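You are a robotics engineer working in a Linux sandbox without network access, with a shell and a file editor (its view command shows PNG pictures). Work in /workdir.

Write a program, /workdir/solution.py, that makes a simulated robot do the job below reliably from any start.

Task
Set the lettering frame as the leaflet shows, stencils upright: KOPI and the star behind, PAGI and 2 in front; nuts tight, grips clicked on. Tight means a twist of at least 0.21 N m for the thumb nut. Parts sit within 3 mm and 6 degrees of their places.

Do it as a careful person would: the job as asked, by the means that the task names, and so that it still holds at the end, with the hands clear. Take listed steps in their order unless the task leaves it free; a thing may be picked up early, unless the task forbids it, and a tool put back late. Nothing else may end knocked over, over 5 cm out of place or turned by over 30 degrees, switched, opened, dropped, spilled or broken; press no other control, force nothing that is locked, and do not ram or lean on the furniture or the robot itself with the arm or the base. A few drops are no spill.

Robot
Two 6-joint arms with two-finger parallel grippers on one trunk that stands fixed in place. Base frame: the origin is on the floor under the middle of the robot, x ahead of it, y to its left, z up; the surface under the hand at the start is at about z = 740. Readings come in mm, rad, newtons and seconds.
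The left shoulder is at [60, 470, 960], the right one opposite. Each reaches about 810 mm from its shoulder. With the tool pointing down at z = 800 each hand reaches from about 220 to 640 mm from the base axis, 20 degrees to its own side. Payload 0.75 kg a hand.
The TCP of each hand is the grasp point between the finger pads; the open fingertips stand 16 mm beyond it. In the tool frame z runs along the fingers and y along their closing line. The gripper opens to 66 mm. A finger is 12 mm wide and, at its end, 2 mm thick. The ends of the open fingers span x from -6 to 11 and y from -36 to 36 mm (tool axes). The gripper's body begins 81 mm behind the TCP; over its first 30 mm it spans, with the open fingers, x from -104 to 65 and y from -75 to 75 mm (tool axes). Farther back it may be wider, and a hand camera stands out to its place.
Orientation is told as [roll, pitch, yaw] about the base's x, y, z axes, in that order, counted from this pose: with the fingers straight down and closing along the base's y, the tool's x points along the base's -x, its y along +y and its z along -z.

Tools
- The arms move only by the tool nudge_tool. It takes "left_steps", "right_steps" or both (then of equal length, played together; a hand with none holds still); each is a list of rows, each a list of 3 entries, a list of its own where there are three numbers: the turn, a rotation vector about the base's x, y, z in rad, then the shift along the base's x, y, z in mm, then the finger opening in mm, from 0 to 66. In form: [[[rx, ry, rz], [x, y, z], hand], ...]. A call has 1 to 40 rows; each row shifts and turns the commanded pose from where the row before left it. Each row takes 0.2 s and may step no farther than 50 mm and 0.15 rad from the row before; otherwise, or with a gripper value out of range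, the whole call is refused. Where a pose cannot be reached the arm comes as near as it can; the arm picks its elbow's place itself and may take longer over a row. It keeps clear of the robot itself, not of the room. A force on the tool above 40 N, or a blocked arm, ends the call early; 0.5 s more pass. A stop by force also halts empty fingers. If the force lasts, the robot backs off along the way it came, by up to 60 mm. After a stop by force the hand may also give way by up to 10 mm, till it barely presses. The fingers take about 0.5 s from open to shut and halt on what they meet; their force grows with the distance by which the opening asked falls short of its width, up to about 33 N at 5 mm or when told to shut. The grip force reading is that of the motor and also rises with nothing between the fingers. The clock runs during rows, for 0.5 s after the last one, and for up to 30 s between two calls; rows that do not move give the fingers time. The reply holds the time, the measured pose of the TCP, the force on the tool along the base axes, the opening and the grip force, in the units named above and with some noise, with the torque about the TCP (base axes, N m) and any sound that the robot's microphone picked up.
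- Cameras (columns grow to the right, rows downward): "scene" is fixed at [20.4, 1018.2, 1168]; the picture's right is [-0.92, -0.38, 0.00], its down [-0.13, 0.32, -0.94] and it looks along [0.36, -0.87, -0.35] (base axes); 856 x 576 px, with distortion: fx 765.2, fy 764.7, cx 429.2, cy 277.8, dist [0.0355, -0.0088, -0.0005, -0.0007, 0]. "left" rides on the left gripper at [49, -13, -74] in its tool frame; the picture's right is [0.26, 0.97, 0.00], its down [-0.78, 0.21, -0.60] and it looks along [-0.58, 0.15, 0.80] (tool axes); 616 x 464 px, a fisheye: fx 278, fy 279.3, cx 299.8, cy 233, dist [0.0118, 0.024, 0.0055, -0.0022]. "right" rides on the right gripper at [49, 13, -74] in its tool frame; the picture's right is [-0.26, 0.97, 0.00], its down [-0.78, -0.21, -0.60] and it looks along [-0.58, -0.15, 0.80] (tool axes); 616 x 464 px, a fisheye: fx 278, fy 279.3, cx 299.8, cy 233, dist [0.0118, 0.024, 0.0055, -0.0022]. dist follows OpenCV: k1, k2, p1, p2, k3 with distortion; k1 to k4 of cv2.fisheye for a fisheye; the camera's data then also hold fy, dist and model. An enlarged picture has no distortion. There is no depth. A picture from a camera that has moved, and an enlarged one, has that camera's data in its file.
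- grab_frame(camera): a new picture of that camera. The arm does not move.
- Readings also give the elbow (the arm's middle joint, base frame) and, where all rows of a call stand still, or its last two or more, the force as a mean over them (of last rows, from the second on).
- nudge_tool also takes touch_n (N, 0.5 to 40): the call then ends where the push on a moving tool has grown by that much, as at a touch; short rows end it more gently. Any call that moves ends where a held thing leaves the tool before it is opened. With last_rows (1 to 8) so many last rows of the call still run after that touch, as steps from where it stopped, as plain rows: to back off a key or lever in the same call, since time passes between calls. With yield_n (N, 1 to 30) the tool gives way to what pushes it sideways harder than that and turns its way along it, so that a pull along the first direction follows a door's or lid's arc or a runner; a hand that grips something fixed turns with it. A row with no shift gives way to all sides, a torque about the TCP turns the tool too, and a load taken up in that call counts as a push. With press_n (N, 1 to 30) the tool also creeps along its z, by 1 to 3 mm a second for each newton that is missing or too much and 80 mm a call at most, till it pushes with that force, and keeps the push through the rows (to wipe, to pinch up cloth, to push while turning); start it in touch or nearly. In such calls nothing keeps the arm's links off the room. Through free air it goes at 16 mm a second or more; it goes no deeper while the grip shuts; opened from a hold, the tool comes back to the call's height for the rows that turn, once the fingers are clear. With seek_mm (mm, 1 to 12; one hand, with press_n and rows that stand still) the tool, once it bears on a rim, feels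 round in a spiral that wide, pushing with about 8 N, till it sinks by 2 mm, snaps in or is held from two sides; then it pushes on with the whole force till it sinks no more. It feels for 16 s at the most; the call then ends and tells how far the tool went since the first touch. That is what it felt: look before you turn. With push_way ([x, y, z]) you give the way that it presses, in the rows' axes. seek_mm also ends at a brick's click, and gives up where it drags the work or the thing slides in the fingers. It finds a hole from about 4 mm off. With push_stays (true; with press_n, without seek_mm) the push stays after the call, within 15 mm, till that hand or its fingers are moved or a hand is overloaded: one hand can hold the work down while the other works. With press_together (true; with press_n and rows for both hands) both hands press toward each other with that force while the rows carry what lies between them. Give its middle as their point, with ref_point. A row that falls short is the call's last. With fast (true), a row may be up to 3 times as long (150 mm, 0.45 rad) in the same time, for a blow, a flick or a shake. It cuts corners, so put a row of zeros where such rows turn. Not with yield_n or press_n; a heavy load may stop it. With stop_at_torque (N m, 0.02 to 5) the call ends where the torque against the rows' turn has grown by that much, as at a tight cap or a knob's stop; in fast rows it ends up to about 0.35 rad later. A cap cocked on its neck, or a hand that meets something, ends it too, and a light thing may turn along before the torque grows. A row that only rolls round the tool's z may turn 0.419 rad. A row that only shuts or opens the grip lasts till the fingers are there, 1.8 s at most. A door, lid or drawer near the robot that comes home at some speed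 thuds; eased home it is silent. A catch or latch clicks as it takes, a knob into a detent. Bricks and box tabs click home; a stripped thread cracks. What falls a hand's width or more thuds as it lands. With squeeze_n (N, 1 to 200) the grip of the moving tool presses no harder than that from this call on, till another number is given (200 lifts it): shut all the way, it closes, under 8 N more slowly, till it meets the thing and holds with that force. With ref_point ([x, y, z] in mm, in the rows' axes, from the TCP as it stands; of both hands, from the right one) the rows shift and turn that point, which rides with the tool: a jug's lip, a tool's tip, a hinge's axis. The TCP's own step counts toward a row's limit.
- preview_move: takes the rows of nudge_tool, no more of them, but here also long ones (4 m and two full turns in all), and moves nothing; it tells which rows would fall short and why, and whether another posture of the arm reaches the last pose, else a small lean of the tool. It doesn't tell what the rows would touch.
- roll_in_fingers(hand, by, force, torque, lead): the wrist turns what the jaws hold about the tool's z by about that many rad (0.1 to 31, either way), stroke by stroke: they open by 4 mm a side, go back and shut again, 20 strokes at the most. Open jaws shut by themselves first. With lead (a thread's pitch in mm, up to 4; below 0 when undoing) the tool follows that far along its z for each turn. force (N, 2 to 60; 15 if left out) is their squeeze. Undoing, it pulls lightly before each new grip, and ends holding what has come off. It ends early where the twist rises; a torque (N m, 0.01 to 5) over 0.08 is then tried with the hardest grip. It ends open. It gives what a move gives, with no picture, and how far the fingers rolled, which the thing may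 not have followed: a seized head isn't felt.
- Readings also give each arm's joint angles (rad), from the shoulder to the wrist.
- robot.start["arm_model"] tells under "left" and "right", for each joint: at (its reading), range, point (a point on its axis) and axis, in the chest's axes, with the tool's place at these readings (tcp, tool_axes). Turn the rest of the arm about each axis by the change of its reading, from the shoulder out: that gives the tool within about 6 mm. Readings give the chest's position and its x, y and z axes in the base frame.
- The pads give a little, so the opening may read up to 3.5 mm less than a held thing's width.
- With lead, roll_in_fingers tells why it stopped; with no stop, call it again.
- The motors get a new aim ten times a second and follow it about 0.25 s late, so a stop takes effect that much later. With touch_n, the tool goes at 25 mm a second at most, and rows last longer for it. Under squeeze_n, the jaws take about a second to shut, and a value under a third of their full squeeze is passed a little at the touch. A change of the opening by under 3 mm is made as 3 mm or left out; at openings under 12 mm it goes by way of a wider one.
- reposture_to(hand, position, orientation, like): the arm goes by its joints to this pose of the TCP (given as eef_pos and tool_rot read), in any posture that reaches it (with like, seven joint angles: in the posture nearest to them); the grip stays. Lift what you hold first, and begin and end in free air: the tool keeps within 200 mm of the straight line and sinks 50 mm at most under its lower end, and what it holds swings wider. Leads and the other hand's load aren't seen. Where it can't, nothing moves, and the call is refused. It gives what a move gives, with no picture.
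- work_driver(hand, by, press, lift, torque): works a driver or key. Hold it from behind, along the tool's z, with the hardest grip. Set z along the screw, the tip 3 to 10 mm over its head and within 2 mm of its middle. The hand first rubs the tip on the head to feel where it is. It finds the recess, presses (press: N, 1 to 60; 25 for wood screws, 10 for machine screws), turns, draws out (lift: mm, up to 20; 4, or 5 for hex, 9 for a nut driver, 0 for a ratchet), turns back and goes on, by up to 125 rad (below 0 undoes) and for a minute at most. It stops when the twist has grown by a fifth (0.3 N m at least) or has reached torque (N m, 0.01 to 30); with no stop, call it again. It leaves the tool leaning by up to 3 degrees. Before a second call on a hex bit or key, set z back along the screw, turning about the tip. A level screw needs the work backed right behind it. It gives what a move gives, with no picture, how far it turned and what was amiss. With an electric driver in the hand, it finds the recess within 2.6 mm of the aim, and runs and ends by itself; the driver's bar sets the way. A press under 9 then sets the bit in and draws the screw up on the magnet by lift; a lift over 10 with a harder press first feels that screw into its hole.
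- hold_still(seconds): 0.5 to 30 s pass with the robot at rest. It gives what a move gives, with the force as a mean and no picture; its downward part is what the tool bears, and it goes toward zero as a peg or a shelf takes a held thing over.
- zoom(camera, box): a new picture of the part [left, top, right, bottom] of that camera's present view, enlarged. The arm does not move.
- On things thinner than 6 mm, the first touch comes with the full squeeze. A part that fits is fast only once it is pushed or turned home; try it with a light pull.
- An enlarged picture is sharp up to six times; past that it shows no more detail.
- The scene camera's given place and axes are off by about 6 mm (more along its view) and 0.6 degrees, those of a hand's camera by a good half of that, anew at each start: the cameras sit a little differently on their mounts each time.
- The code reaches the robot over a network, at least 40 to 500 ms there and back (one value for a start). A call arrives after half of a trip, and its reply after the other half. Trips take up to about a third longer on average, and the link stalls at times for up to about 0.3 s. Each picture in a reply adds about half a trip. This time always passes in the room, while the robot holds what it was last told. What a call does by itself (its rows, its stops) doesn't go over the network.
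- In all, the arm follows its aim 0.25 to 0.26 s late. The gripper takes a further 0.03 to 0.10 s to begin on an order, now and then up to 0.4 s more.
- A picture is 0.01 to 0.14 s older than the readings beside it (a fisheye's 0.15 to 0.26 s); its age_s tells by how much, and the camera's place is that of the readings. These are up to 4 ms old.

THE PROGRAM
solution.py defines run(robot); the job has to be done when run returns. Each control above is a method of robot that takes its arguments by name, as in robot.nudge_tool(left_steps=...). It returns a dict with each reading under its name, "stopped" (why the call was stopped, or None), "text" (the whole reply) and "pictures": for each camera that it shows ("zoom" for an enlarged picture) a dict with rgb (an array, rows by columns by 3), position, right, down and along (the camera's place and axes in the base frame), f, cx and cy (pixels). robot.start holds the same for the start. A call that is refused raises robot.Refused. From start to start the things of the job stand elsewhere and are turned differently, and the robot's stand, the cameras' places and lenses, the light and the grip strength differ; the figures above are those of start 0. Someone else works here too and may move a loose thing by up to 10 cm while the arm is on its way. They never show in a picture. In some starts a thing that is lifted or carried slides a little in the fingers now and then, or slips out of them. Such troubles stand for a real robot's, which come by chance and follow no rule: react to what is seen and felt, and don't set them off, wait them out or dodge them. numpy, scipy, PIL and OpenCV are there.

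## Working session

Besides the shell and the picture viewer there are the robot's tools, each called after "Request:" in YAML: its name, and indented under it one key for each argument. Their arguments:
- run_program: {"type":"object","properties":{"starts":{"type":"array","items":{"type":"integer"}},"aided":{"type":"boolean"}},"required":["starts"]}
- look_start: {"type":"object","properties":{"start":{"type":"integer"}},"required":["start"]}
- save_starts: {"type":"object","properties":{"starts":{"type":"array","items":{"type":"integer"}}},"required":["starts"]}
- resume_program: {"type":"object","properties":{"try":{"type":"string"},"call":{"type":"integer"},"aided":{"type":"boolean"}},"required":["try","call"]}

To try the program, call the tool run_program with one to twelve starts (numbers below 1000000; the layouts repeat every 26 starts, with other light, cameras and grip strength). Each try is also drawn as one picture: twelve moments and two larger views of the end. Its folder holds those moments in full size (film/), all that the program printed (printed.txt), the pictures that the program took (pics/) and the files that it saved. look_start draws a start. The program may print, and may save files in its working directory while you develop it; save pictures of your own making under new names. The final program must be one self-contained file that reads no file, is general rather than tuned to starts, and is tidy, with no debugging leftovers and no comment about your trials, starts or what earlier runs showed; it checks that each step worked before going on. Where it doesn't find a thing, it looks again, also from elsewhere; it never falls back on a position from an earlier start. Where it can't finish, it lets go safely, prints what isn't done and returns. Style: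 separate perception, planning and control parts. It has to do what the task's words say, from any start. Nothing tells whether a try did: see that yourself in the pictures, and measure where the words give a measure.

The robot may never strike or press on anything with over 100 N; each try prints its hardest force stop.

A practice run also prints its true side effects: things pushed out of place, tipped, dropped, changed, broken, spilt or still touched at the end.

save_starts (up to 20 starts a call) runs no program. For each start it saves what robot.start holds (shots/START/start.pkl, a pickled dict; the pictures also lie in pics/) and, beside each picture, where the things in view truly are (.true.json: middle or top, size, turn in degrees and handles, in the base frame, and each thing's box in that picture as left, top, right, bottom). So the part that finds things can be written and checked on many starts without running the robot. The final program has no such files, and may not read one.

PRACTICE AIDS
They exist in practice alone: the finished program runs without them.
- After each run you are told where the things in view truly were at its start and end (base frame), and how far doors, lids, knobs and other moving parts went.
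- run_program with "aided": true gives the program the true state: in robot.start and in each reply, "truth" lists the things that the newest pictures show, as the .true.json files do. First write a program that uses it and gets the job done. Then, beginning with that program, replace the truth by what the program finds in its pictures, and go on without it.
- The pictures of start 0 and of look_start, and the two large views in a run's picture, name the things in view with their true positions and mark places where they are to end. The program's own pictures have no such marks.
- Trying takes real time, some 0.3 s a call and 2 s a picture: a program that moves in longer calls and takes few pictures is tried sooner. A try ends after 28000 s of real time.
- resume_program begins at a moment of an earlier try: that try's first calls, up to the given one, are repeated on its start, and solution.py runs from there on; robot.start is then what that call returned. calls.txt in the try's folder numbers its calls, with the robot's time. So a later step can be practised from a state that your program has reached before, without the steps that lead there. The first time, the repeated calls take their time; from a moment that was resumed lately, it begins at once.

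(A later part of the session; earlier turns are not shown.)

```bash
cd /workdir && cat src/j_job.py
```

```text
# =====================================================================================
# The job
# =====================================================================================

TRIES = 7
MISHAPS = (Trouble, ArithmeticError, LookupError, ValueError, cv2.error)


class Job(Fitter):
    """The leaflet's steps. Each looks whether it has worked, and can be begun again after a trouble."""

    def __init__(self, robot):
        super().__init__(robot)
        self.studs = [Stud(x * STUD_X, y * STUD_Y) for x, y in ((1, -1), (-1, 1), (1, 1), (-1, -1))]

    def steps(self):
        return [("finding the frame and the parts", self.get_ready),
                ("bringing the frame within reach", self.pull_frame),
                ("the back row", functools.partial(self.set_row, ROW_X)),
                ("the front row", functools.partial(self.set_row, -ROW_X)),
                ("the clamp plate", self.clamp_stencils),
                ("the nuts", self.set_nuts),
                ("tightening the nuts", self.tighten_nuts),
                ("the grips", self.set_grips),
                ("putting the frame back", self.return_frame)]

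    def attempt(self, step, *arguments):
        """Tries a step till it has worked, and looks again after each trouble."""
        self.shunned = []
        for number in range(TRIES):
            try:
                if number:
                    self.recover()
                    self.inspect(pose((-40, 0, FRAME_TOP)), 210)
                if number == 3:
                    self.survey()
                return step(*arguments)
            except MISHAPS as mishap:
                say('TROUBLE',step.__name__,mishap if isinstance(mishap,Trouble) else 'BUG '+traceback.format_exc()[-900:],'t',self.link.readings['time']) #DEV
                if number >= (3 if isinstance(mishap, OutOfReach) else TRIES - 1):
                    raise
                print(f"Looking again: {mishap}.")

    def work_through(self, step):
        """Does one of the steps; where no hand reaches, the frame is brought nearer."""
        for _ in range(2):
            with contextlib.suppress(OutOfReach):
                return step()
            self.recover()
            self.pull_frame(25)
        return step()

    def is_filled(self, place):
        return any(np.array_equal(place, taken) for taken in self.scene.fitted.values())

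    def leave(self):
        """Lets go of everything, sees that the frame is back, and takes the hands away."""
        for step in (self.recover, self.return_frame):
            with contextlib.suppress(*MISHAPS):
                step()
        for arm in self.arms.values():
            if arm.load:
                self.release(arm)
            for _ in range(2):
                with contextlib.suppress(Trouble):
                    self.park(arm)

    def get_ready(self):
        self.find_frame()
        for shift in SURVEY_SHIFTS:
            if any(map(self.missing, STOCK)):
                self.attempt(self.survey, shift)
        self.scene.kept_free += [Body(SLATS, part.T) for part in self.scene.parts if part.shape is PLATE]

    # ----- The frame

    def clear_away(self, zone):
        """Moves one nut or grip out of a zone; False if none is left in it."""
        heights = height_map([zone])
        names = {part.name for part in self.scene.loose} | set(self.missing(NUT) + self.missing(KNOB))
        parts = [part for name in ("nut", "grip") if name in names for part in self.find(name)
                 if heights[map_cells(apply(part.T, PART_SKINS[part.shape]))].max() > TABLE_Z]
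        if not parts:
            return False
        part = max(parts, key=lambda part: part.at[1])
        with self.scene.without(part):
            planner = Planner(part, Room(self.scene, zone, Body(STENCILS_PLACE, zone.T)), self.reaches)
        goals = planner.stores(zone.T)
        if not goals:
            raise Trouble("there is no room on the board")
        self.lay(self.bring([part], goals))
        return True

    def slide_frame(self, goal, slack=12):
        """Takes the frame by its front rail and slides it to within so much of this pose."""
        for _ in range(3):
            frame = self.scene.frame.T
            if norm(gap(frame, goal)[:3]) < slack and norm(gap(frame, goal)[3:]) < slack / 2 * DEG:
                return
            tools = rail_tools(frame, PLATE_Z + 2.5 if self.scene.clamped else LEDGE + 3.5)
            arm, _ = self.reach_for(tools, 41, goal @ inverse(frame))
            arm.fingers(0)
            if not 21 < arm.opening < 34:
                raise Trouble("the fingers did not close on the rail")
            grip = inverse(self.scene.frame.T) @ arm.tool
            arm.drag(goal @ grip)
            self.put_frame(arm.tool @ inverse(grip))
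            arm.fingers(39)
            self.move(arm, [moved(arm.tool, 35 * Z)], speed=20)
            self.inspect(pose((-40, 0, FRAME_TOP)), 190)
            say('  frame',gap(self.scene.frame.T,goal)*[1,1,1,57,57,57]) #DEV
        raise Trouble("the frame does not follow the hand")

    def pull_frame(self, more=0):
        """Brings the frame within easy reach, and at least so much nearer than it has been."""
        self.pull = max(needed_pull(self.origin, self.reaches), min(self.pull + more, LONGEST_PULL))
        if self.pull:
            for _ in range(10):
                if not self.attempt(self.clear_away, swept_zone(self.origin, self.pull)):
                    break
            self.attempt(self.slide_frame, self.workplace)

    def return_frame(self):
        """Slides the frame back to where it stood, or nearly, if it is far from there."""
        away = gap(self.scene.frame.T, self.origin)[:3]
        if self.sight.calibrated and norm(away) > 35:
            self.attempt(self.slide_frame, moved(self.origin, 12 * unit(away)), 24)

    # ----- Stencils and plate

    def seen_miss(self, part, place):
        """Looks at a part that has been put at a place on the frame; returns how far from there it is."""
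        self.calibration.loosen_frame()
        places = [place] + [inverse(self.scene.frame.T) @ part.T] * (norm(self.miss(part, place)[:3]) > 2)
        for closer_look in (False, True):
            views = self.inspect(place, 130 + part.shape.radius / 2) if closer_look else [self.picture(self.busy)]
            if views and views[0].placed and self.refit(part, views, False, list(map(self.on_frame, places))):
                self.check_sign(part, views[0])
                miss = self.miss(part, place)
                say('  seated',part.name,round(part.merit,2),miss[:3],miss[3:]/DEG,'slide',self.calibration.state[SLIDE]*[1,1,57.3],'view',len(VLOG)-1) #DEV
                return miss
        self.lose(part)
        raise Trouble("the part is not where it was put")

    def is_in(self, stencil, pocket, slack=1.0):
        miss = self.miss(stencil, pocket) / slack
        return norm(miss[:2]) < 2.5 and miss[2] < 1.6 and norm(miss[3:]) < 2.5 * DEG

    def set_stencil(self, sign, pocket):
        """Puts a stencil into a pocket, unless one is there; one that rides on the pocket's rim is picked up again."""
        parts = self.find(sign)
        stencil = next((part for part in parts if self.is_in(part, pocket, 4)), None)
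        if stencil:
            self.inspect(pocket, 145)
            self.seen_miss(stencil, pocket)
        if not stencil or not self.is_in(stencil, pocket):
            hop = self.bring(parts, [(moved(self.on_frame(pocket), Z * rise), cost)
                                     for rise, cost in ((2, 0), (5, 0.5), (8, 1.3))])
            stencil, place = hop.part, pose((*pocket[:2, 3], hop.rest[2, 3] - BOARD_Z))
            self.place(self.arms[hop.side], lambda: self.on_frame(place), 1.5)
            stencil.T = self.on_frame(pocket)
            self.seen_miss(stencil, pocket)
        if not self.is_in(stencil, pocket):
            raise Trouble("the stencil has not sunk into its pocket")
        self.scene.fitted[stencil] = pocket

    def review_stencils(self):
        """Looks over both rows; a stencil that does not seem to be in its pocket any more counts as loose again."""
        views = [view for y in (PITCH, -PITCH) for x in ROWS for view in self.inspect(pose((x, y, FRAME_TOP)), 170)]
        for stencil, pocket in list(self.scene.fitted.items()):
            near = nearest_views(views, stencil.at, self.scene, 2)
            say('  review',stencil.name,[len(Outline(v,stencil,self.scene.bodies)) for v in near]) #DEV
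            if self.is_shown(stencil, near) and not (self.refit(stencil, near, False) and self.is_in(stencil, pocket, 2)):
                del self.scene.fitted[stencil]
            say('     ',round(stencil.merit,2),self.miss(stencil,pocket)*[1,1,1,57,57,57],stencil in self.scene.fitted) #DEV

    def set_row(self, x):
        """Fills a row from the pocket that is hardest to reach on; one that can't be filled yet waits for the others."""
        todo = [(sign, pose((x, (2 - k) * PITCH, LEDGE + 8))) for k, sign in enumerate(ROWS[x])]
        todo = [(sign, pocket) for sign, pocket in todo if not self.is_filled(pocket)]
        todo.sort(key=lambda item: -min(norm(self.on_frame(item[1])[:3, 3] - arm.chain.shoulder) for arm in self.arms.values()))
        failures = 0
        while todo:
            try:
                self.attempt(self.set_stencil, *todo[0])
                todo, failures = todo[1:], 0
            except Trouble:
                todo, failures = todo[1:] + todo[:1], failures + 1
                if failures >= len(todo):
                    raise
                self.recover()

    def lower_plate(self, arm, seat):
        """Brings the plate in the hand over the studs, and down onto the stencils.

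        The camera tells least well how the plate sits along its length, so the tries are spread out that way.
        """
        def tool(height, along=0.0):
            return self.on_frame(moved(seat, (0, along, height))) @ arm.grip

        above, taken = STUD_TOP + 5 - PLATE_Z, seat @ arm.grip
        self.travel(arm, tool(above + 14), headroom=10)
        self.check_grip(arm)
        for along in (0, 2, -2, 4, -4, 0, 6, -6):
            self.steady(arm, tool(above + 6, along), 1.5, 2.5, 0.5 * DEG)
            self.check_grip(arm)
            along += np.clip(gap(taken, seat @ arm.grip)[1] / 2, -2, 2)
            self.steady(arm, tool(above + 4, along), 0.8, 2.0, 0.4 * DEG)
            say('  hover',round(along,1),gap(arm.tool,tool(above+4))*[1,1,1,57,57,57]) #DEV
            self.move(arm, [tool(above - 9, along)], speed=3, free=False)
            say('  down1',gap(arm.tool,tool(0))*[1,1,1,57,57,57],arm.force) #DEV
            if gap(arm.tool, tool(above))[2] < -4:
                arm.follow([tool(-4, along)], speed=4, free=False)
                say('  down2',gap(arm.tool,tool(0))*[1,1,1,57,57,57],arm.force) #DEV
                return
            self.move(arm, [tool(above + 12, along)], speed=8)
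            self.calibration.loosen_frame()
        raise Trouble("the plate does not go over the studs")

    def set_plate(self):
        def is_on():
            miss = self.miss(plate, seat)
            return norm(miss[:2]) < 4 and miss[2] < 3 and tilt_of(plate.T) < 2 * DEG and abs(wrap(miss[5], np.pi)) < 2 * DEG

        plate, seat = self.find("plate")[0], pose((0, 0, PLATE_Z))
        if not is_on():
            hop = self.bring([plate], [(self.on_frame(seat), 0)])
            arm = self.arms[hop.side]
            arm.lag.forget(3, 0.005)
            self.lower_plate(arm, seat if hop.rest[0, 0] > 0 else seat @ flat_pose(0, 0, 0, np.pi))
            self.release(arm, 50)
            arm.lag.forget(3, 0.005)
        miss = self.seen_miss(plate, seat)
        if not is_on():
            raise Trouble("the plate has not sunk onto the stencils")
        self.scene.fitted[plate] = moved(seat, np.r_[miss[:2], 0, 0, 0, miss[5]])

    def clamp_stencils(self):
        """Puts the plate on, once it is certain that all stencils are still in their pockets."""
        self.attempt(self.review_stencils)
        for x in ROWS:
            self.set_row(x)
        self.attempt(self.set_plate)

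    # ----- Nuts and grips

    def set_nut(self, stud):
        """Puts a nut on a stud, unless one is there, and runs it down to the plate."""
        if stud.nut and not self.check_nut(stud) and not stud.engaged:
            self.lose(stud.nut)
            stud.clear()
        if not stud.nut:
            nuts = self.find("nut")
            stud.nut = next((nut for nut in nuts if norm(self.miss(nut, stud.place())[:2]) < 6), None)
            if stud.nut:
                stud.height = np.clip(stud.nut.at[2] - BOARD_Z, NUT_Z, NUT_START)
                self.scene.fitted[stud.nut] = stud.place()
            else:
                hop = self.bring(nuts, [(self.on_frame(stud.place(NUT_START + 5)), 0)], np.linspace(0, -FLAT, 7))
                stud.yaw = yaw_of(inverse(self.scene.frame.T) @ hop.rest)
                self.start_nut(self.arms[hop.side], stud)
        if not any(self.run_down(stud, NUT_Z + 0.2) for _ in range(3)):
            raise Trouble("the nut does not run down")

    def set_nuts(self):
        for stud in self.studs:
            self.attempt(self.set_nut, stud)

    def tighten_nuts(self):
        """Goes round crosswise till the nuts stay as they are, since each that bites may ease the others."""
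        for number in range(6):
            angles = [self.attempt(self.tighten, stud) for stud in self.studs]
            if all(stud.tight for stud in self.studs) and number and max(angles[1:]) < 20 * DEG:
                return
        if not all(stud.tight for stud in self.studs):
            raise Trouble("a nut does not get tight")

    def set_grip(self, seat, snaps):
        """Puts a grip on its pin, unless one is there, and presses till more than so many snaps have been heard."""
        def is_on(part):
            miss = self.miss(part, seat)
            return norm(miss[:2]) < 7 and miss[2] < 9 and tilt_of(part.T) < 12 * DEG

        knobs = self.find("grip")
        knob = next(filter(is_on, knobs), None)
        if not knob:
            hop = self.bring(knobs, [(self.on_frame(seat), 0)])
            knob = hop.part
            self.put_on_pin(self.arms[hop.side], pose(seat[:3, 3], (inverse(self.scene.frame.T) @ hop.rest)[:3, :3]))
        for force in (28, 33, None):
            if self.link.snaps > snaps:
                break
            miss = self.seen_miss(knob, seat)
            if not is_on(knob) or not force and miss[2] > 1.2:
                raise Trouble("the grip does not click on")
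            if force:
                self.push_home(knob, force)
        self.scene.fitted[knob], knob.T = seat, self.on_frame(seat)

    def set_grips(self):
        for seat in (pose((0, y, KNOB_Z)) for y in (PIN_Y, -PIN_Y)):
            if not self.is_filled(seat):
                self.attempt(self.set_grip, seat, self.link.snaps)


def run(robot):
    job = Job(robot)
    steps = job.steps()
    try:
        while steps:
            job.work_through(steps[0][1])
            del steps[0]
        print(f"The lettering frame is set; each nut took at least {min(stud.twist for stud in job.studs):.2f} N m.")
    except MISHAPS as mishap:
        print(f"Stopped: {mishap}. Not done: {', '.join(name for name, _ in steps)}.")
    finally:
        job.leave()
```

```bash
cd /workdir && cat src/g_plan.py src/f_room.py
```

```text
# =====================================================================================
# Planning: grips and transfers
# =====================================================================================

PAD_CELLS = np.array([(x, 0, z) for x in np.arange(-0.6, 8, 2) for z in np.arange(1, 16, 2)])
FINGER_ROOM = 8.0                    # the opening beyond a part's width that a plan makes sure of
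HOP_COST, WALL_COST = 3.0, 5.0       # for one pick and place, and for holding a stencil by just one wall
SKEWS = np.array([12, -12, 24, -24]) * DEG       # how far off square the fingers may come down on a stencil
SKEW_ROOM = 20.0                     # how much wider that makes it, for each rad
SHORTFALL = 45.0                     # how far beyond an upright hand's reach a tilted one still sets a stencil well
LONGEST_PULL = 95                    # how far the frame can come toward the robot on its board
NUT_HOLD, NUT_OPENING = 2.7, 39.0    # where over its middle a nut is held, and the opening between two strokes


class Face:
    """Two faces of a part that the fingers can close on, and the grips there.

    The tool's yaw gives their direction; they lie this wide apart, about a line so far aside of the part's middle.
    Where there is no room under the part, the fingers may stop short of a grip's point.
    """

    def __init__(self, yaw, width, half_length, span, heights, alongs=(0,), shorts=(0,), widest_tilt=180, aside=0.0,
                 lever_cost=0.01):
        self.rows, direction = [], heading(yaw * DEG)
        tilts = [tilt * DEG for tilt in np.arange(-180, 180, 7.5) if abs(tilt) <= widest_tilt]
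        for tilt, along, z, short in itertools.product(tilts, alongs, heights, shorts):
            axes = tool_axes(yaw * DEG, tilt)
            grip = pose(direction * along + axes[:, 1] * aside + Z * z - axes @ (PAD + Z * short), axes)
            pad = apply(grip, PAD_CELLS)
            area = 4 * np.sum((np.abs(pad @ direction) < half_length) & (pad[:, 2] > span[0]) & (pad[:, 2] < span[1]))
            cost = max(90 - area, 0) / 40 + lever_cost * abs(along) + WALL_COST * bool(aside) + short
            if area > 35:
                self.rows.append((grip, width, cost, not along and not aside))


class Handling:
    """The ways to hold one kind of part, and the ways to put it down for a new grip.

    Care tells how much more an upright tool counts where the part is fitted.
    """

    def __init__(self, faces, spins, rests, care=1):
        rows, self.care = [row for face in faces for row in face.rows], care
        self.grips, self.widths, self.costs, self.central = (np.array(column) for column in zip(*rows))
        self.spins = np.array([flat_pose(0, 0, 0, 2 * np.pi * k / spins) for k in range(spins)])
        self.rests = [(turn(Z * 2 * np.pi * k / count) @ rotation, cost)
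                      for rotation, count, cost in rests for k in range(count)]


STENCIL_FACES = ([Face(yaw, 40, 26, (-6, 8), (-4.5, 0, 3.5, 6), (0, 10, -10, 19, -19)) for yaw in (0, 180)]
                 + [Face(yaw, 52, 20, (-6, 8), (-4.5, 0, 3.5, 6), (0, 12, -12)) for yaw in (90, 270)]
                 + [Face(yaw + flip, 4.5, 15, (-4, 8), (3.5,), widest_tilt=30, aside=side * wall)
                    for yaw, wall in ((0, 17.75), (90, 23.75)) for flip in (0, 180) for side in (1, -1)])
HANDLING = {
    STENCIL: Handling(STENCIL_FACES, 1,
                      [(np.eye(3), 16, 0)] + [(turn(axis * 90 * DEG), 8, 1 + abs(axis[1])) for axis in (X, -X, Y, -Y)]),
    PLATE: Handling([Face(yaw, 33, 100, (-5, 5), (1.5,), (0, 20, -20, 40, -40), widest_tilt=53, lever_cost=0.03)
                     for yaw in (90, 270)], 2, []),
    NUT: Handling([Face(0, 27.5, 5.7, (-2.6, 8), (NUT_HOLD,), shorts=(0, 2.5, 5))], 8,
                  [(np.eye(3), 3, 0), (turn(Y * 90 * DEG), 12, 1)]
                  + [(turn(Y * tip * DEG), 12, tip / 40) for tip in (10, 20)]),
    KNOB: Handling([Face(0, 27.5, 6, (3, 16), (9,), shorts=(0, 2.5))], 24,
                   [(np.eye(3), 1, 0), (turn(Y * 83 * DEG), 12, 1), (turn(Y * np.pi), 1, 1)], care=6)}


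def centred(grip, planned):
    """The grip once the closing fingers have centred the part and squared it to the pads, as in the plan."""
    pad = apply(grip, PAD)
    grip = swung(grip, pad, np.cross(grip[:3, 1], planned[:3, 1]))
    return moved(grip, planned[:3, 1] * ((planned[:3, 3] - pad) @ planned[:3, 1]))


class Hop:
    """One pick and place: the arm, the grip and the tool's two poses; last if it ends at the goal.

    The closing fingers turn the part by the skew.
    """

    def __init__(self, part, side, grip, width, pick, skew, place, last, cost):
        self.part, self.side, self.grip, self.width = part, side, grip, width
        self.pick, self.skew, self.place, self.last, self.cost = pick, skew, place, last, cost

    @property
    def rest(self):
        """The part's pose at the end."""
        return self.place @ inverse(self.grip)

    @property
    def ground(self):
        return apply(self.rest, self.part.shape.corners)[:, 2].min()


class Planner:
    """Finds how a part gets to a goal: in one grip, or by way of the board with a new grip or the other arm."""

    def __init__(self, part, room, reaches):
        self.part, self.room, self.reaches, self.handling = part, room, reaches, HANDLING[part.shape]

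    def tools(self, T):
        """The tool's poses, by spin and grip, on a part at this pose."""
        if self.part.shape is KNOB and abs(T[2, 2]) < 0.95:
            T = T @ flat_pose(0, 0, 0, np.arctan2(T[2, 1], T[2, 0]))
        return (T @ self.handling.spins)[:, None] @ self.handling.grips

    @staticmethod
    def posture_costs(tools):
        """Upright tools are best; a camera that is tipped down sees less."""
        tilt, lean = np.arccos(np.clip(-tools[..., 2, 2], -1, 1)), np.arcsin(np.minimum(np.abs(tools[..., 2, 1]), 1))
        cost = (0.9 + 0.4 * (tools[..., 2, 0] < 0)) * (tilt / (45 * DEG)) ** 2 + 1.5 * (lean / (20 * DEG)) ** 2
        return np.where((tilt > 56 * DEG) | (lean > 24 * DEG), np.inf, cost)

    def room_costs(self, tools, widths):
        costs = np.zeros(len(tools))
        for width in np.unique(widths):
            side, under = self.room.margins(tools[widths == width], width + FINGER_ROOM)
            costs[widths == width] = (np.where(side > 0, np.interp(side, (1, 2, 4, 6), (1.5, 0.8, 0.25, 0)), np.inf)
                                      + 0.1 * np.maximum(4 - under, 0))
        return costs

    def costs(self, T, turns=(0,), rough=False, care=1, wider=0.0):
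        """What each tool on a part at this pose costs, by arm, spin and grip.

        The hand must also be able to turn the part about the vertical by each of the turns.
        A rough cost takes no account of what stands nearby.
        """
        tools = self.tools(T)
        posture = self.posture_costs(tools)
        spin, grip = np.nonzero(np.isfinite(posture))
        worst = np.zeros((len(self.reaches), len(grip)))
        for angle in turns:
            turned = swung(np.eye(4), T[:3, 3], Z * angle) @ tools[spin, grip]
            cost = np.array([reach.strain(turned) for reach in self.reaches])
            if not rough:
                open_to = np.isfinite(cost + worst).any(0)
                cost[:, open_to] += self.room_costs(turned[open_to], self.handling.widths[grip[open_to]] + wider)
            worst = np.maximum(worst, cost)
        costs = np.full((len(self.reaches),) + posture.shape, np.inf)
        costs[:, spin, grip] = worst + care * posture[spin, grip]
        return costs

    def stops(self, goal, count):
        """Poses on the board, at so many spots toward a goal, at which the part may be put down; with their costs."""
        shape, spots = self.part.shape, []
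        for x, y, z, spare in self.room.free_spots(0.6 * shape.radius + 8, 90):
            way = norm((x, y) - self.part.at[:2]) + norm((x, y) - goal[:2])
            spots.append((way / 700 + max(25 - spare, 0) / 40, x, y, z))
        stays_upright = shape is STENCIL and self.part.T[2, 2] > 0.5
        stops = [(pose((x, y, z - (shape.corners @ R[2]).min()), R), cost + extra)
                 for cost, x, y, z in sorted(spots)[:count] for R, extra in self.handling.rests
                 if not (stays_upright and extra)]
        return [(T, cost) for T, cost in stops if self.fits(T, 2)]

    def fits(self, T, level):
        """Whether the part has this level of margin around it at a pose."""
        return self.room.depth(apply(T, PART_SKINS[self.part.shape]), level) < 0.5

    def stores(self, bench):
        """Poses at which the part may stand till it is needed: on the board to the left, or else on the table before it."""
        on_board = [(T, cost) for T, cost in self.stops(apply(bench, (-170, 200, 0)), 8) if T[2, 2] > 0.999]
        height = TABLE_Z - BOARD_Z - self.part.shape.corners[:, 2].min()
        on_table = [bench @ pose((BOARD_X[0] - 20, y, height)) for y in range(-120, 241, 60)]
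        return on_board + [(T, 1.5) for T in on_table if self.fits(T, 1)]

    def picks(self, shun):
        """The tools that may pick the part up, their costs by arm, and each spin's skew.

        Grips like those of the hops to shun cost more.
        """
        T = self.part.T
        tools, costs = self.tools(T), self.costs(T)
        skews = np.zeros(len(tools))
        if self.part.shape is STENCIL and T[2, 2] > 0.98 and (costs + self.handling.costs).min() > 2:
            for skew in SKEWS:
                turned = T @ flat_pose(0, 0, 0, skew)
                cost = self.costs(turned, wider=SKEW_ROOM * abs(skew)) + np.where(self.handling.central, 4 * abs(skew), np.inf)
                tools, costs, skews = np.r_[tools, self.tools(turned)], np.hstack([costs, cost]), np.r_[skews, skew]
        for hop in shun:
            if norm(hop.pick[:3, 3] - self.part.at) < 60:
                costs[HANDS.index(hop.side)] += 1.5 * (np.abs(tools[..., :3, :3] - hop.pick[:3, :3]).max((-1, -2)) < 0.25)
        return tools, costs, skews

    def plan(self, goals, turns, shun, spots):
        """The first hop toward the cheapest of the goals, which are pairs of pose and cost; None if there is none.

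        So many spots are considered for putting the part down on the way.
        """
        handling = self.handling
        tools, picks, skews = self.picks(shun)
        start = picks.min(1) + handling.costs + HOP_COST
        if not goals or not np.isfinite(start.min()):
            return None
        places = [T for T, _ in goals]
        tables = [self.costs(T, turns, care=handling.care) + cost for T, cost in goals]
        ends = np.array([table.min(1) for table in tables])
        checked = set(range(len(goals)))
        if (start + ends).min() > HOP_COST + 2.5:
            stops = self.stops(goals[0][0][:3, 3], spots)
            places += [T for T, _ in stops]
            ends = np.concatenate([ends] + [self.costs(T, rough=True).min(1)[None] + cost / 2 for T, cost in stops])
        while True:
            # What is left to pay once the part lies at each place; nothing at a goal.
            left = np.where(np.arange(len(places)) < len(goals), 0, np.inf)
            for _ in range(3):
                onward = (ends + left[:, None, None]).min(0) + handling.costs + HOP_COST
                left[len(goals):] = (ends[len(goals):] + onward).min((1, 2), initial=np.inf)
            path, held = [], start
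            while not path or path[-1][0] >= len(goals):
                total = held + ends + left[:, None, None]
                if not np.isfinite(total.min()) or len(path) > 4:
                    return None
                path.append((*np.unravel_index(total.argmin(), total.shape), total.min()))
                held = ends[path[-1][0]] + handling.costs + HOP_COST
            unchecked = {step[0] for step in path} - checked
            if not unchecked:
                break
            for index in unchecked:
                ends[index] = self.costs(places[index]).min(1) + stops[index - len(goals)][1] / 2
            checked |= unchecked
        index, arm, grip, cost = path[0]
        table = tables[index] if index < len(goals) else self.costs(places[index])
        spin = picks[arm, :, grip].argmin()
        return Hop(self.part, HANDS[arm], handling.grips[grip], handling.widths[grip], tools[spin, grip], skews[spin],
                   self.tools(places[index])[table[arm, :, grip].argmin(), grip], index < len(goals), cost)


def easiest(reaches, room, tools, opening, onward=np.eye(4)):
    """The side and the best of these tool poses; None if none is free and within reach, also when moved onward."""
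    costs = np.array([reach.strain(tools) + reach.strain(onward @ tools) for reach in reaches]) + Planner.posture_costs(tools)
    open_to = np.flatnonzero(np.isfinite(costs).any(0))
    if len(open_to):
        costs[:, open_to[room.margins(tools[open_to], opening)[0] < 1]] = np.inf
    arm, index = np.unravel_index(costs.argmin(), costs.shape)
    return (reaches[arm].side, tools[index]) if np.isfinite(costs.min()) else None


def poking_tools(point):
    """Poses of the shut hand in which its lowest fingertip is at this point."""
    tips, tools = hand_skin(0)[0], []
    for yaw, tilt in itertools.product(np.arange(0, 360, 15) * DEG, np.arange(-45, 46, 7.5) * DEG):
        turned = tips @ tool_axes(yaw, tilt).T
        lowest = turned[turned[:, 2] < turned[:, 2].min() + 0.3]
        tools.append(pose(point - (lowest.min(0) + lowest.max(0)) / 2, tool_axes(yaw, tilt)))
    return np.array(tools)


def rail_tools(frame, height):
    """Poses of a hand that holds the middle of the frame's front rail, or of the plate's, at this height."""
    axes = [tool_axes(yaw * DEG, tilt * DEG) for yaw in (90, 270) for tilt in range(-40, 41, 5)]
    return frame @ np.array([pose(np.array([-75.5, 0, height]) - R @ PAD, R) for R in axes])


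def needed_pull(frame, reaches):
    """How far the frame has to come toward the robot for its back row to be within easy reach."""
    pockets = [frame @ pose((ROW_X, k * PITCH, FRAME_TOP), TOOL_DOWN) for k in range(-2, 3)]

    def shortfall(pull):
        return max(min(-reach.spare(moved(pocket, -pull * frame[:3, 0])) for reach in reaches) for pocket in pockets)

    say('shortfall',shortfall(0)) #DEV
    return next((pull for pull in range(0, LONGEST_PULL, 5) if shortfall(pull) < SHORTFALL), LONGEST_PULL)


def swept_zone(frame, pull):
    """What has to be free to pull the frame so far: its way, the finger's, and a corner for handing stencils over."""
    spans = [((-97 - pull, 100), (-160, 160)), ((-30 - pull, 30), (-200, 200)),
             ((-120 - pull, 0), (-25, 25)), ((BOARD_X[0], 0), (-220, 0))]
    return Body(Shape([box(xs, ys, (0, 30), UNKNOWN) for xs, ys in spans], 200), frame)


def sighting_pose(reach, over, mount, load, grip, tip):
    """The pose nearest to the one over a post from which the hand's camera sees its tip past the load."""
    ring = tip + np.array([6.5 * heading(k * FLAT) - Z * depth for k in range(8) for depth in (0, 5)])
    choices = []
    for shift in range(0, 51, 5):
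        tool = moved(over, -shift * unit(over[:3, 0] * (1, 1, 0)))
        eye = (tool @ mount)[:3, 3]
        depth = cast(hand_bodies(tool, 27) + [Body(load, tool @ inverse(grip))], eye, unit(ring - eye))[0]
        if not shift or np.isfinite(reach.strain(tool)):
            choices.append((np.isfinite(depth).sum(), shift, tool))
    return min(choices, key=lambda choice: choice[:2])[2]


class Swing:
    """How a hand turns a nut on its stud: with this tilt, from the first yaw clockwise through the span."""

    def __init__(self, side, tilt, first, span, cost):
        self.side, self.tilt, self.first, self.span, self.cost = side, tilt, first, span, cost

    def tool(self, middle, angle):
        """The tool on a nut with this middle, so far into the stroke."""
        axes = tool_axes(self.first - angle, self.tilt)
        return pose(middle + Z * NUT_HOLD - axes @ PAD, axes)


def plan_swing(middle, reaches, room=None):
    """The best swing for a nut with this middle; None if no hand can turn it by one flat."""
    best, step = None, FLAT / 6
    for reach, tilt in itertools.product(reaches, np.arange(-40, 56, 5) * DEG):
        swing = Swing(reach.side, tilt, 0, 0, 0)
        tools = np.array([swing.tool(middle, k * step) for k in range(48)])
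        costs = reach.strain(tools, 6) + Planner.posture_costs(tools)
        if room and np.isfinite(costs).any():
            costs[room.margins(tools, NUT_OPENING)[0] < 2] = np.inf
        for flats in (1, 2, 3, 4):
            windows = np.array([np.roll(costs, -k) for k in range(6 * flats + 1)])
            total = windows.max(0) + 0.1 * windows.mean(0) + 2 / flats
            if total.min() < (best.cost if best else np.inf):
                best = Swing(reach.side, tilt, -total.argmin() * step, flats * FLAT, total.min())
    return best


def dragged(frame, point, shift):
    """About where the frame gets to when it is dragged by one point."""
    lever = (point - frame[:3, 3]) * (1, 1, 0)
    return moved(swung(frame, point, Z * np.cross(lever, shift)[2] / (100 ** 2 + lever @ lever)), shift)


def axis_shift(before, after, centre):
    """How far a nut's axis lies from this centre, by the tool's poses before and after a stroke.

    The axis is the one point that the stroke has left in its place; it also lies midway between the pads.
    """
    step, across = after @ inverse(before), before[:2, 1]
    slopes = np.r_[(np.eye(3) - step[:3, :3])[:2, :2], [across], 1.2 * np.eye(2)]
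    misses = np.r_[(apply(step, centre) - centre)[:2], across @ (before[:3, 3] - centre)[:2], 0, 0]
    return np.linalg.lstsq(slopes, misses, rcond=None)[0]


# =====================================================================================
# Planning: free room and routes
# =====================================================================================

MARGINS = (1, 2, 4, 6, 9, 12)
MAP_CORNER, MAP_SIZE = np.array([100.0, -700.0]), (850, 1500)


def skin(solids, spacing):
    """Points strewn over the faces of solids."""
    points = []
    for solid in solids:
        for a, b, c in solid.corners[ConvexHull(solid.corners).simplices]:
            count = int(max(norm(a - b), norm(b - c), norm(c - a)) / spacing) + 1
            points += [(a * i + b * j + c * (count - i - j)) / count
                       for i in range(count + 1) for j in range(count + 1 - i)]
    points = np.array(points)
    return points[np.unique(np.round(points / (0.7 * spacing)), axis=0, return_index=True)[1]]


TIP_SKIN = np.r_[skin(FINGERTIPS[1].solids, 4), FINGERTIPS[1].corners]
ROOT_SKIN = np.r_[skin(FINGER_ROOTS[1].solids, 12), FINGER_ROOTS[1].corners]
BLOCK_SKIN = np.vstack([skin(HAND_BLOCKS, 14)] + [block.corners for block in HAND_BLOCKS])
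PART_SKINS = {shape: np.r_[skin(shape.solids, 6), shape.corners] for shape in (STENCIL, PLATE, NUT, KNOB)}


def hand_skin(opening):
    """Points on the fingertips, and on the rest of the hand."""
    tips, roots = (np.vstack([(points + Y * opening / 2) * (1, s, 1) for s in (1, -1)])
                   for points in (TIP_SKIN, ROOT_SKIN))
    return tips, np.r_[roots, BLOCK_SKIN]


def map_cells(points):
    cells = (points[..., :2] - MAP_CORNER + 0.5).astype(np.int32)
    return np.clip(cells[..., 0], 0, MAP_SIZE[0] - 1), np.clip(cells[..., 1], 0, MAP_SIZE[1] - 1)


def raise_map(heights, body):
    """Enters a body's upper surface in a height map of 1 mm cells."""
    for solid in body.shape.solids:
        rows, columns = map_cells(apply(body.T, solid.corners))
        x, y = np.ogrid[rows.min():rows.max() + 1, columns.min():columns.max() + 1]
        top, bottom = np.full((x.size, y.size), np.inf, np.float32), np.float32(-np.inf)
        for a, b, c, d in (solid.planes @ inverse(body.T)):
            level = -(a * (x + MAP_CORNER[0]) + b * (y + MAP_CORNER[1]) + d).astype(np.float32)
            if c > -1e-4:
                top = np.minimum(top, level / np.float32(max(c, 1e-4)))
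            else:
                bottom = np.maximum(bottom, level / np.float32(c))
        heights[x, y] = np.maximum(heights[x, y], np.where(top > np.maximum(bottom, 600), top, 0))


def height_map(bodies):
    heights = np.full(MAP_SIZE, TABLE_Z, np.float32)
    for body in bodies:
        raise_map(heights, body)
    return heights


class Room:
    """Height maps of the scene, widened by each of the margins."""

    def __init__(self, scene, *more):
        self.heights = height_map(scene.bodies + scene.kept_free + list(more))
        self.widened = [cv2.dilate(self.heights, cv2.getStructuringElement(cv2.MORPH_ELLIPSE, (2 * m + 1,) * 2))
                        for m in MARGINS]

    def depth(self, points, level):
        """How far the points (or each set of them) reach under the map of this level of margin."""
        return (self.widened[level][map_cells(points)] - points[..., 2]).max(-1)

    def margins(self, tools, opening):
        """For each tool: its fingertips' side room (0 if none; the hand needs more), and the room under them."""
        if len(tools) > 100:
            return np.hstack([self.margins(half, opening) for half in np.array_split(tools, 2)])
        axes, positions = np.float32(tools[:, :3, :3]).swapaxes(1, 2), np.float32(tools[:, None, :3, 3])
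        tips, rest = (np.float32(points) @ axes + positions for points in hand_skin(opening))
        side, free = np.zeros(len(tools)), np.arange(len(tools))
        for level in range(len(MARGINS) - 2):
            free = free[self.depth(tips[free], level) < 0.5]
            free = free[self.depth(rest[free], level + 2) < -MARGINS[level + 1]]
            side[free] = MARGINS[level]
        return side, -self.depth(tips, 0)

    def rise(self, tool, points, headroom):
        """How far a tool has to go up to give its points this headroom and the widest margin."""
        return max(self.depth(apply(tool, points), -1) + headroom, 0)

    def free_spots(self, radius, count):
        """So many spots on the board, spread out, that have this much room around them; each with its spare room."""
        clear, inside = (cv2.distanceTransform(free.astype(np.uint8), cv2.DIST_L2, 5)
                         for free in (~ndimage.binary_fill_holes(self.heights > BOARD_Z + 1), self.heights > BOARD_Z - 1))
        room = np.minimum(clear, inside) * (inside > 24)
        spots = []
        while len(spots) < count and room.max() > radius:
            row, column = np.unravel_index(np.minimum(room, radius + 25).argmax(), room.shape)
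            spots.append(np.r_[MAP_CORNER + (row, column), BOARD_Z, room[row, column] - radius])
            cv2.circle(room, (int(column), int(row)), 32, 0, -1)
        return np.array(spots).reshape(-1, 4)


class Reach:
    """What one arm can reach, by its calibration."""

    def __init__(self, calibration, side):
        self.side, self.chain = side, calibration.chains[side]
        self.to_arm = inverse(calibration.foot(side))
        stretched = self.chain.forward(np.array([0.6, 1.0, 0.7, 0, 1, 0]))[1]
        self.errors = calibration.joint_errors(side, stretched)

    def spare(self, tool):
        return self.chain.spare_reach(self.to_arm @ tool, self.errors)

    def joints(self, tool):
        """How the joints read at a pose, or at each of an array of poses."""
        return wrap(self.chain.solve(self.to_arm @ tool) - self.errors)

    def strain(self, tool, least=4.0):
        """0 for an easy pose, more toward the arm's limits, infinite beyond them; also for arrays of poses."""
        spare, wrist = self.spare(tool), self.chain.spare_turn(self.joints(tool))
        return np.where((spare < least) | (spare > 380) | (wrist < 0.08), np.inf,
                        np.interp(spare, (0, 16, 45), (3, 0.65, 0)) + np.interp(wrist, (0.08, 0.16, 0.4), (1.6, 0.6, 0)))


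def route(reach, room, start, end, points, headroom=14):
    """Poses from start to end that keep the tool's points over everything, and the wrist's roll within its limits."""
    chain, first, last = reach.chain, tool_angles(start), tool_angles(end)
    for angles, T in ((first, start), (last, end)):
        winding = chain.winding(reach.joints(T))
        angles[0] = winding + wrap(angles[0] - winding)
    wrists = [apply(T, chain.wrist_in_tool) for T in (start, end)]
    poses = []
    for share in np.linspace(0, 1, int(max(norm(wrists[1] - wrists[0]) / 15, norm(last - first) / 0.08)) + 2):
        axes = tool_axes(*(first + share * (last - first)))
        position = wrists[0] + share * (wrists[1] - wrists[0]) - axes @ chain.wrist_in_tool
        poses.append(pose((*position[:2], start[2, 3] + share * (end[2, 3] - start[2, 3])), axes))
    heights = np.array([T[2, 3] + room.rise(T, points, headroom) for T in poses])
    steps = np.abs(np.subtract.outer(*[np.arange(len(poses))] * 2))
    for T, height in zip(poses, (heights - 10 * np.maximum(steps - 1, 0)).max(1)):
        T[2, 3] = height
    return poses + [end]


def lookout(reach, room, mount, point, distance, direction, yaw=None):
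    """A pose from which the hand's camera sees the point beside the fingers, looking about this way."""
    ray = unit(mount[:3, :3] @ (0, -0.4, 1))
    azimuth = np.arctan2(*(point - reach.chain.shoulder)[1::-1])
    points = np.vstack(hand_skin(66))
    best, least = None, np.inf
    for heading_angle, tilt in itertools.product(azimuth + np.arange(-90, 91, 15) * DEG, np.arange(-30, 46, 7.5) * DEG):
        axes = tool_axes(heading_angle, tilt)
        tool = pose(point - axes @ (mount[:3, 3] + ray * distance), axes)
        cost = 3 * norm(axes @ ray - unit(direction)) + 0.3 * abs(wrap(heading_angle - (azimuth if yaw is None else yaw)))
        if cost < least:
            cost += reach.strain(tool, 15)
        if cost < least and not room.rise(tool, points, 15):
            best, least = tool, cost
    return best
```

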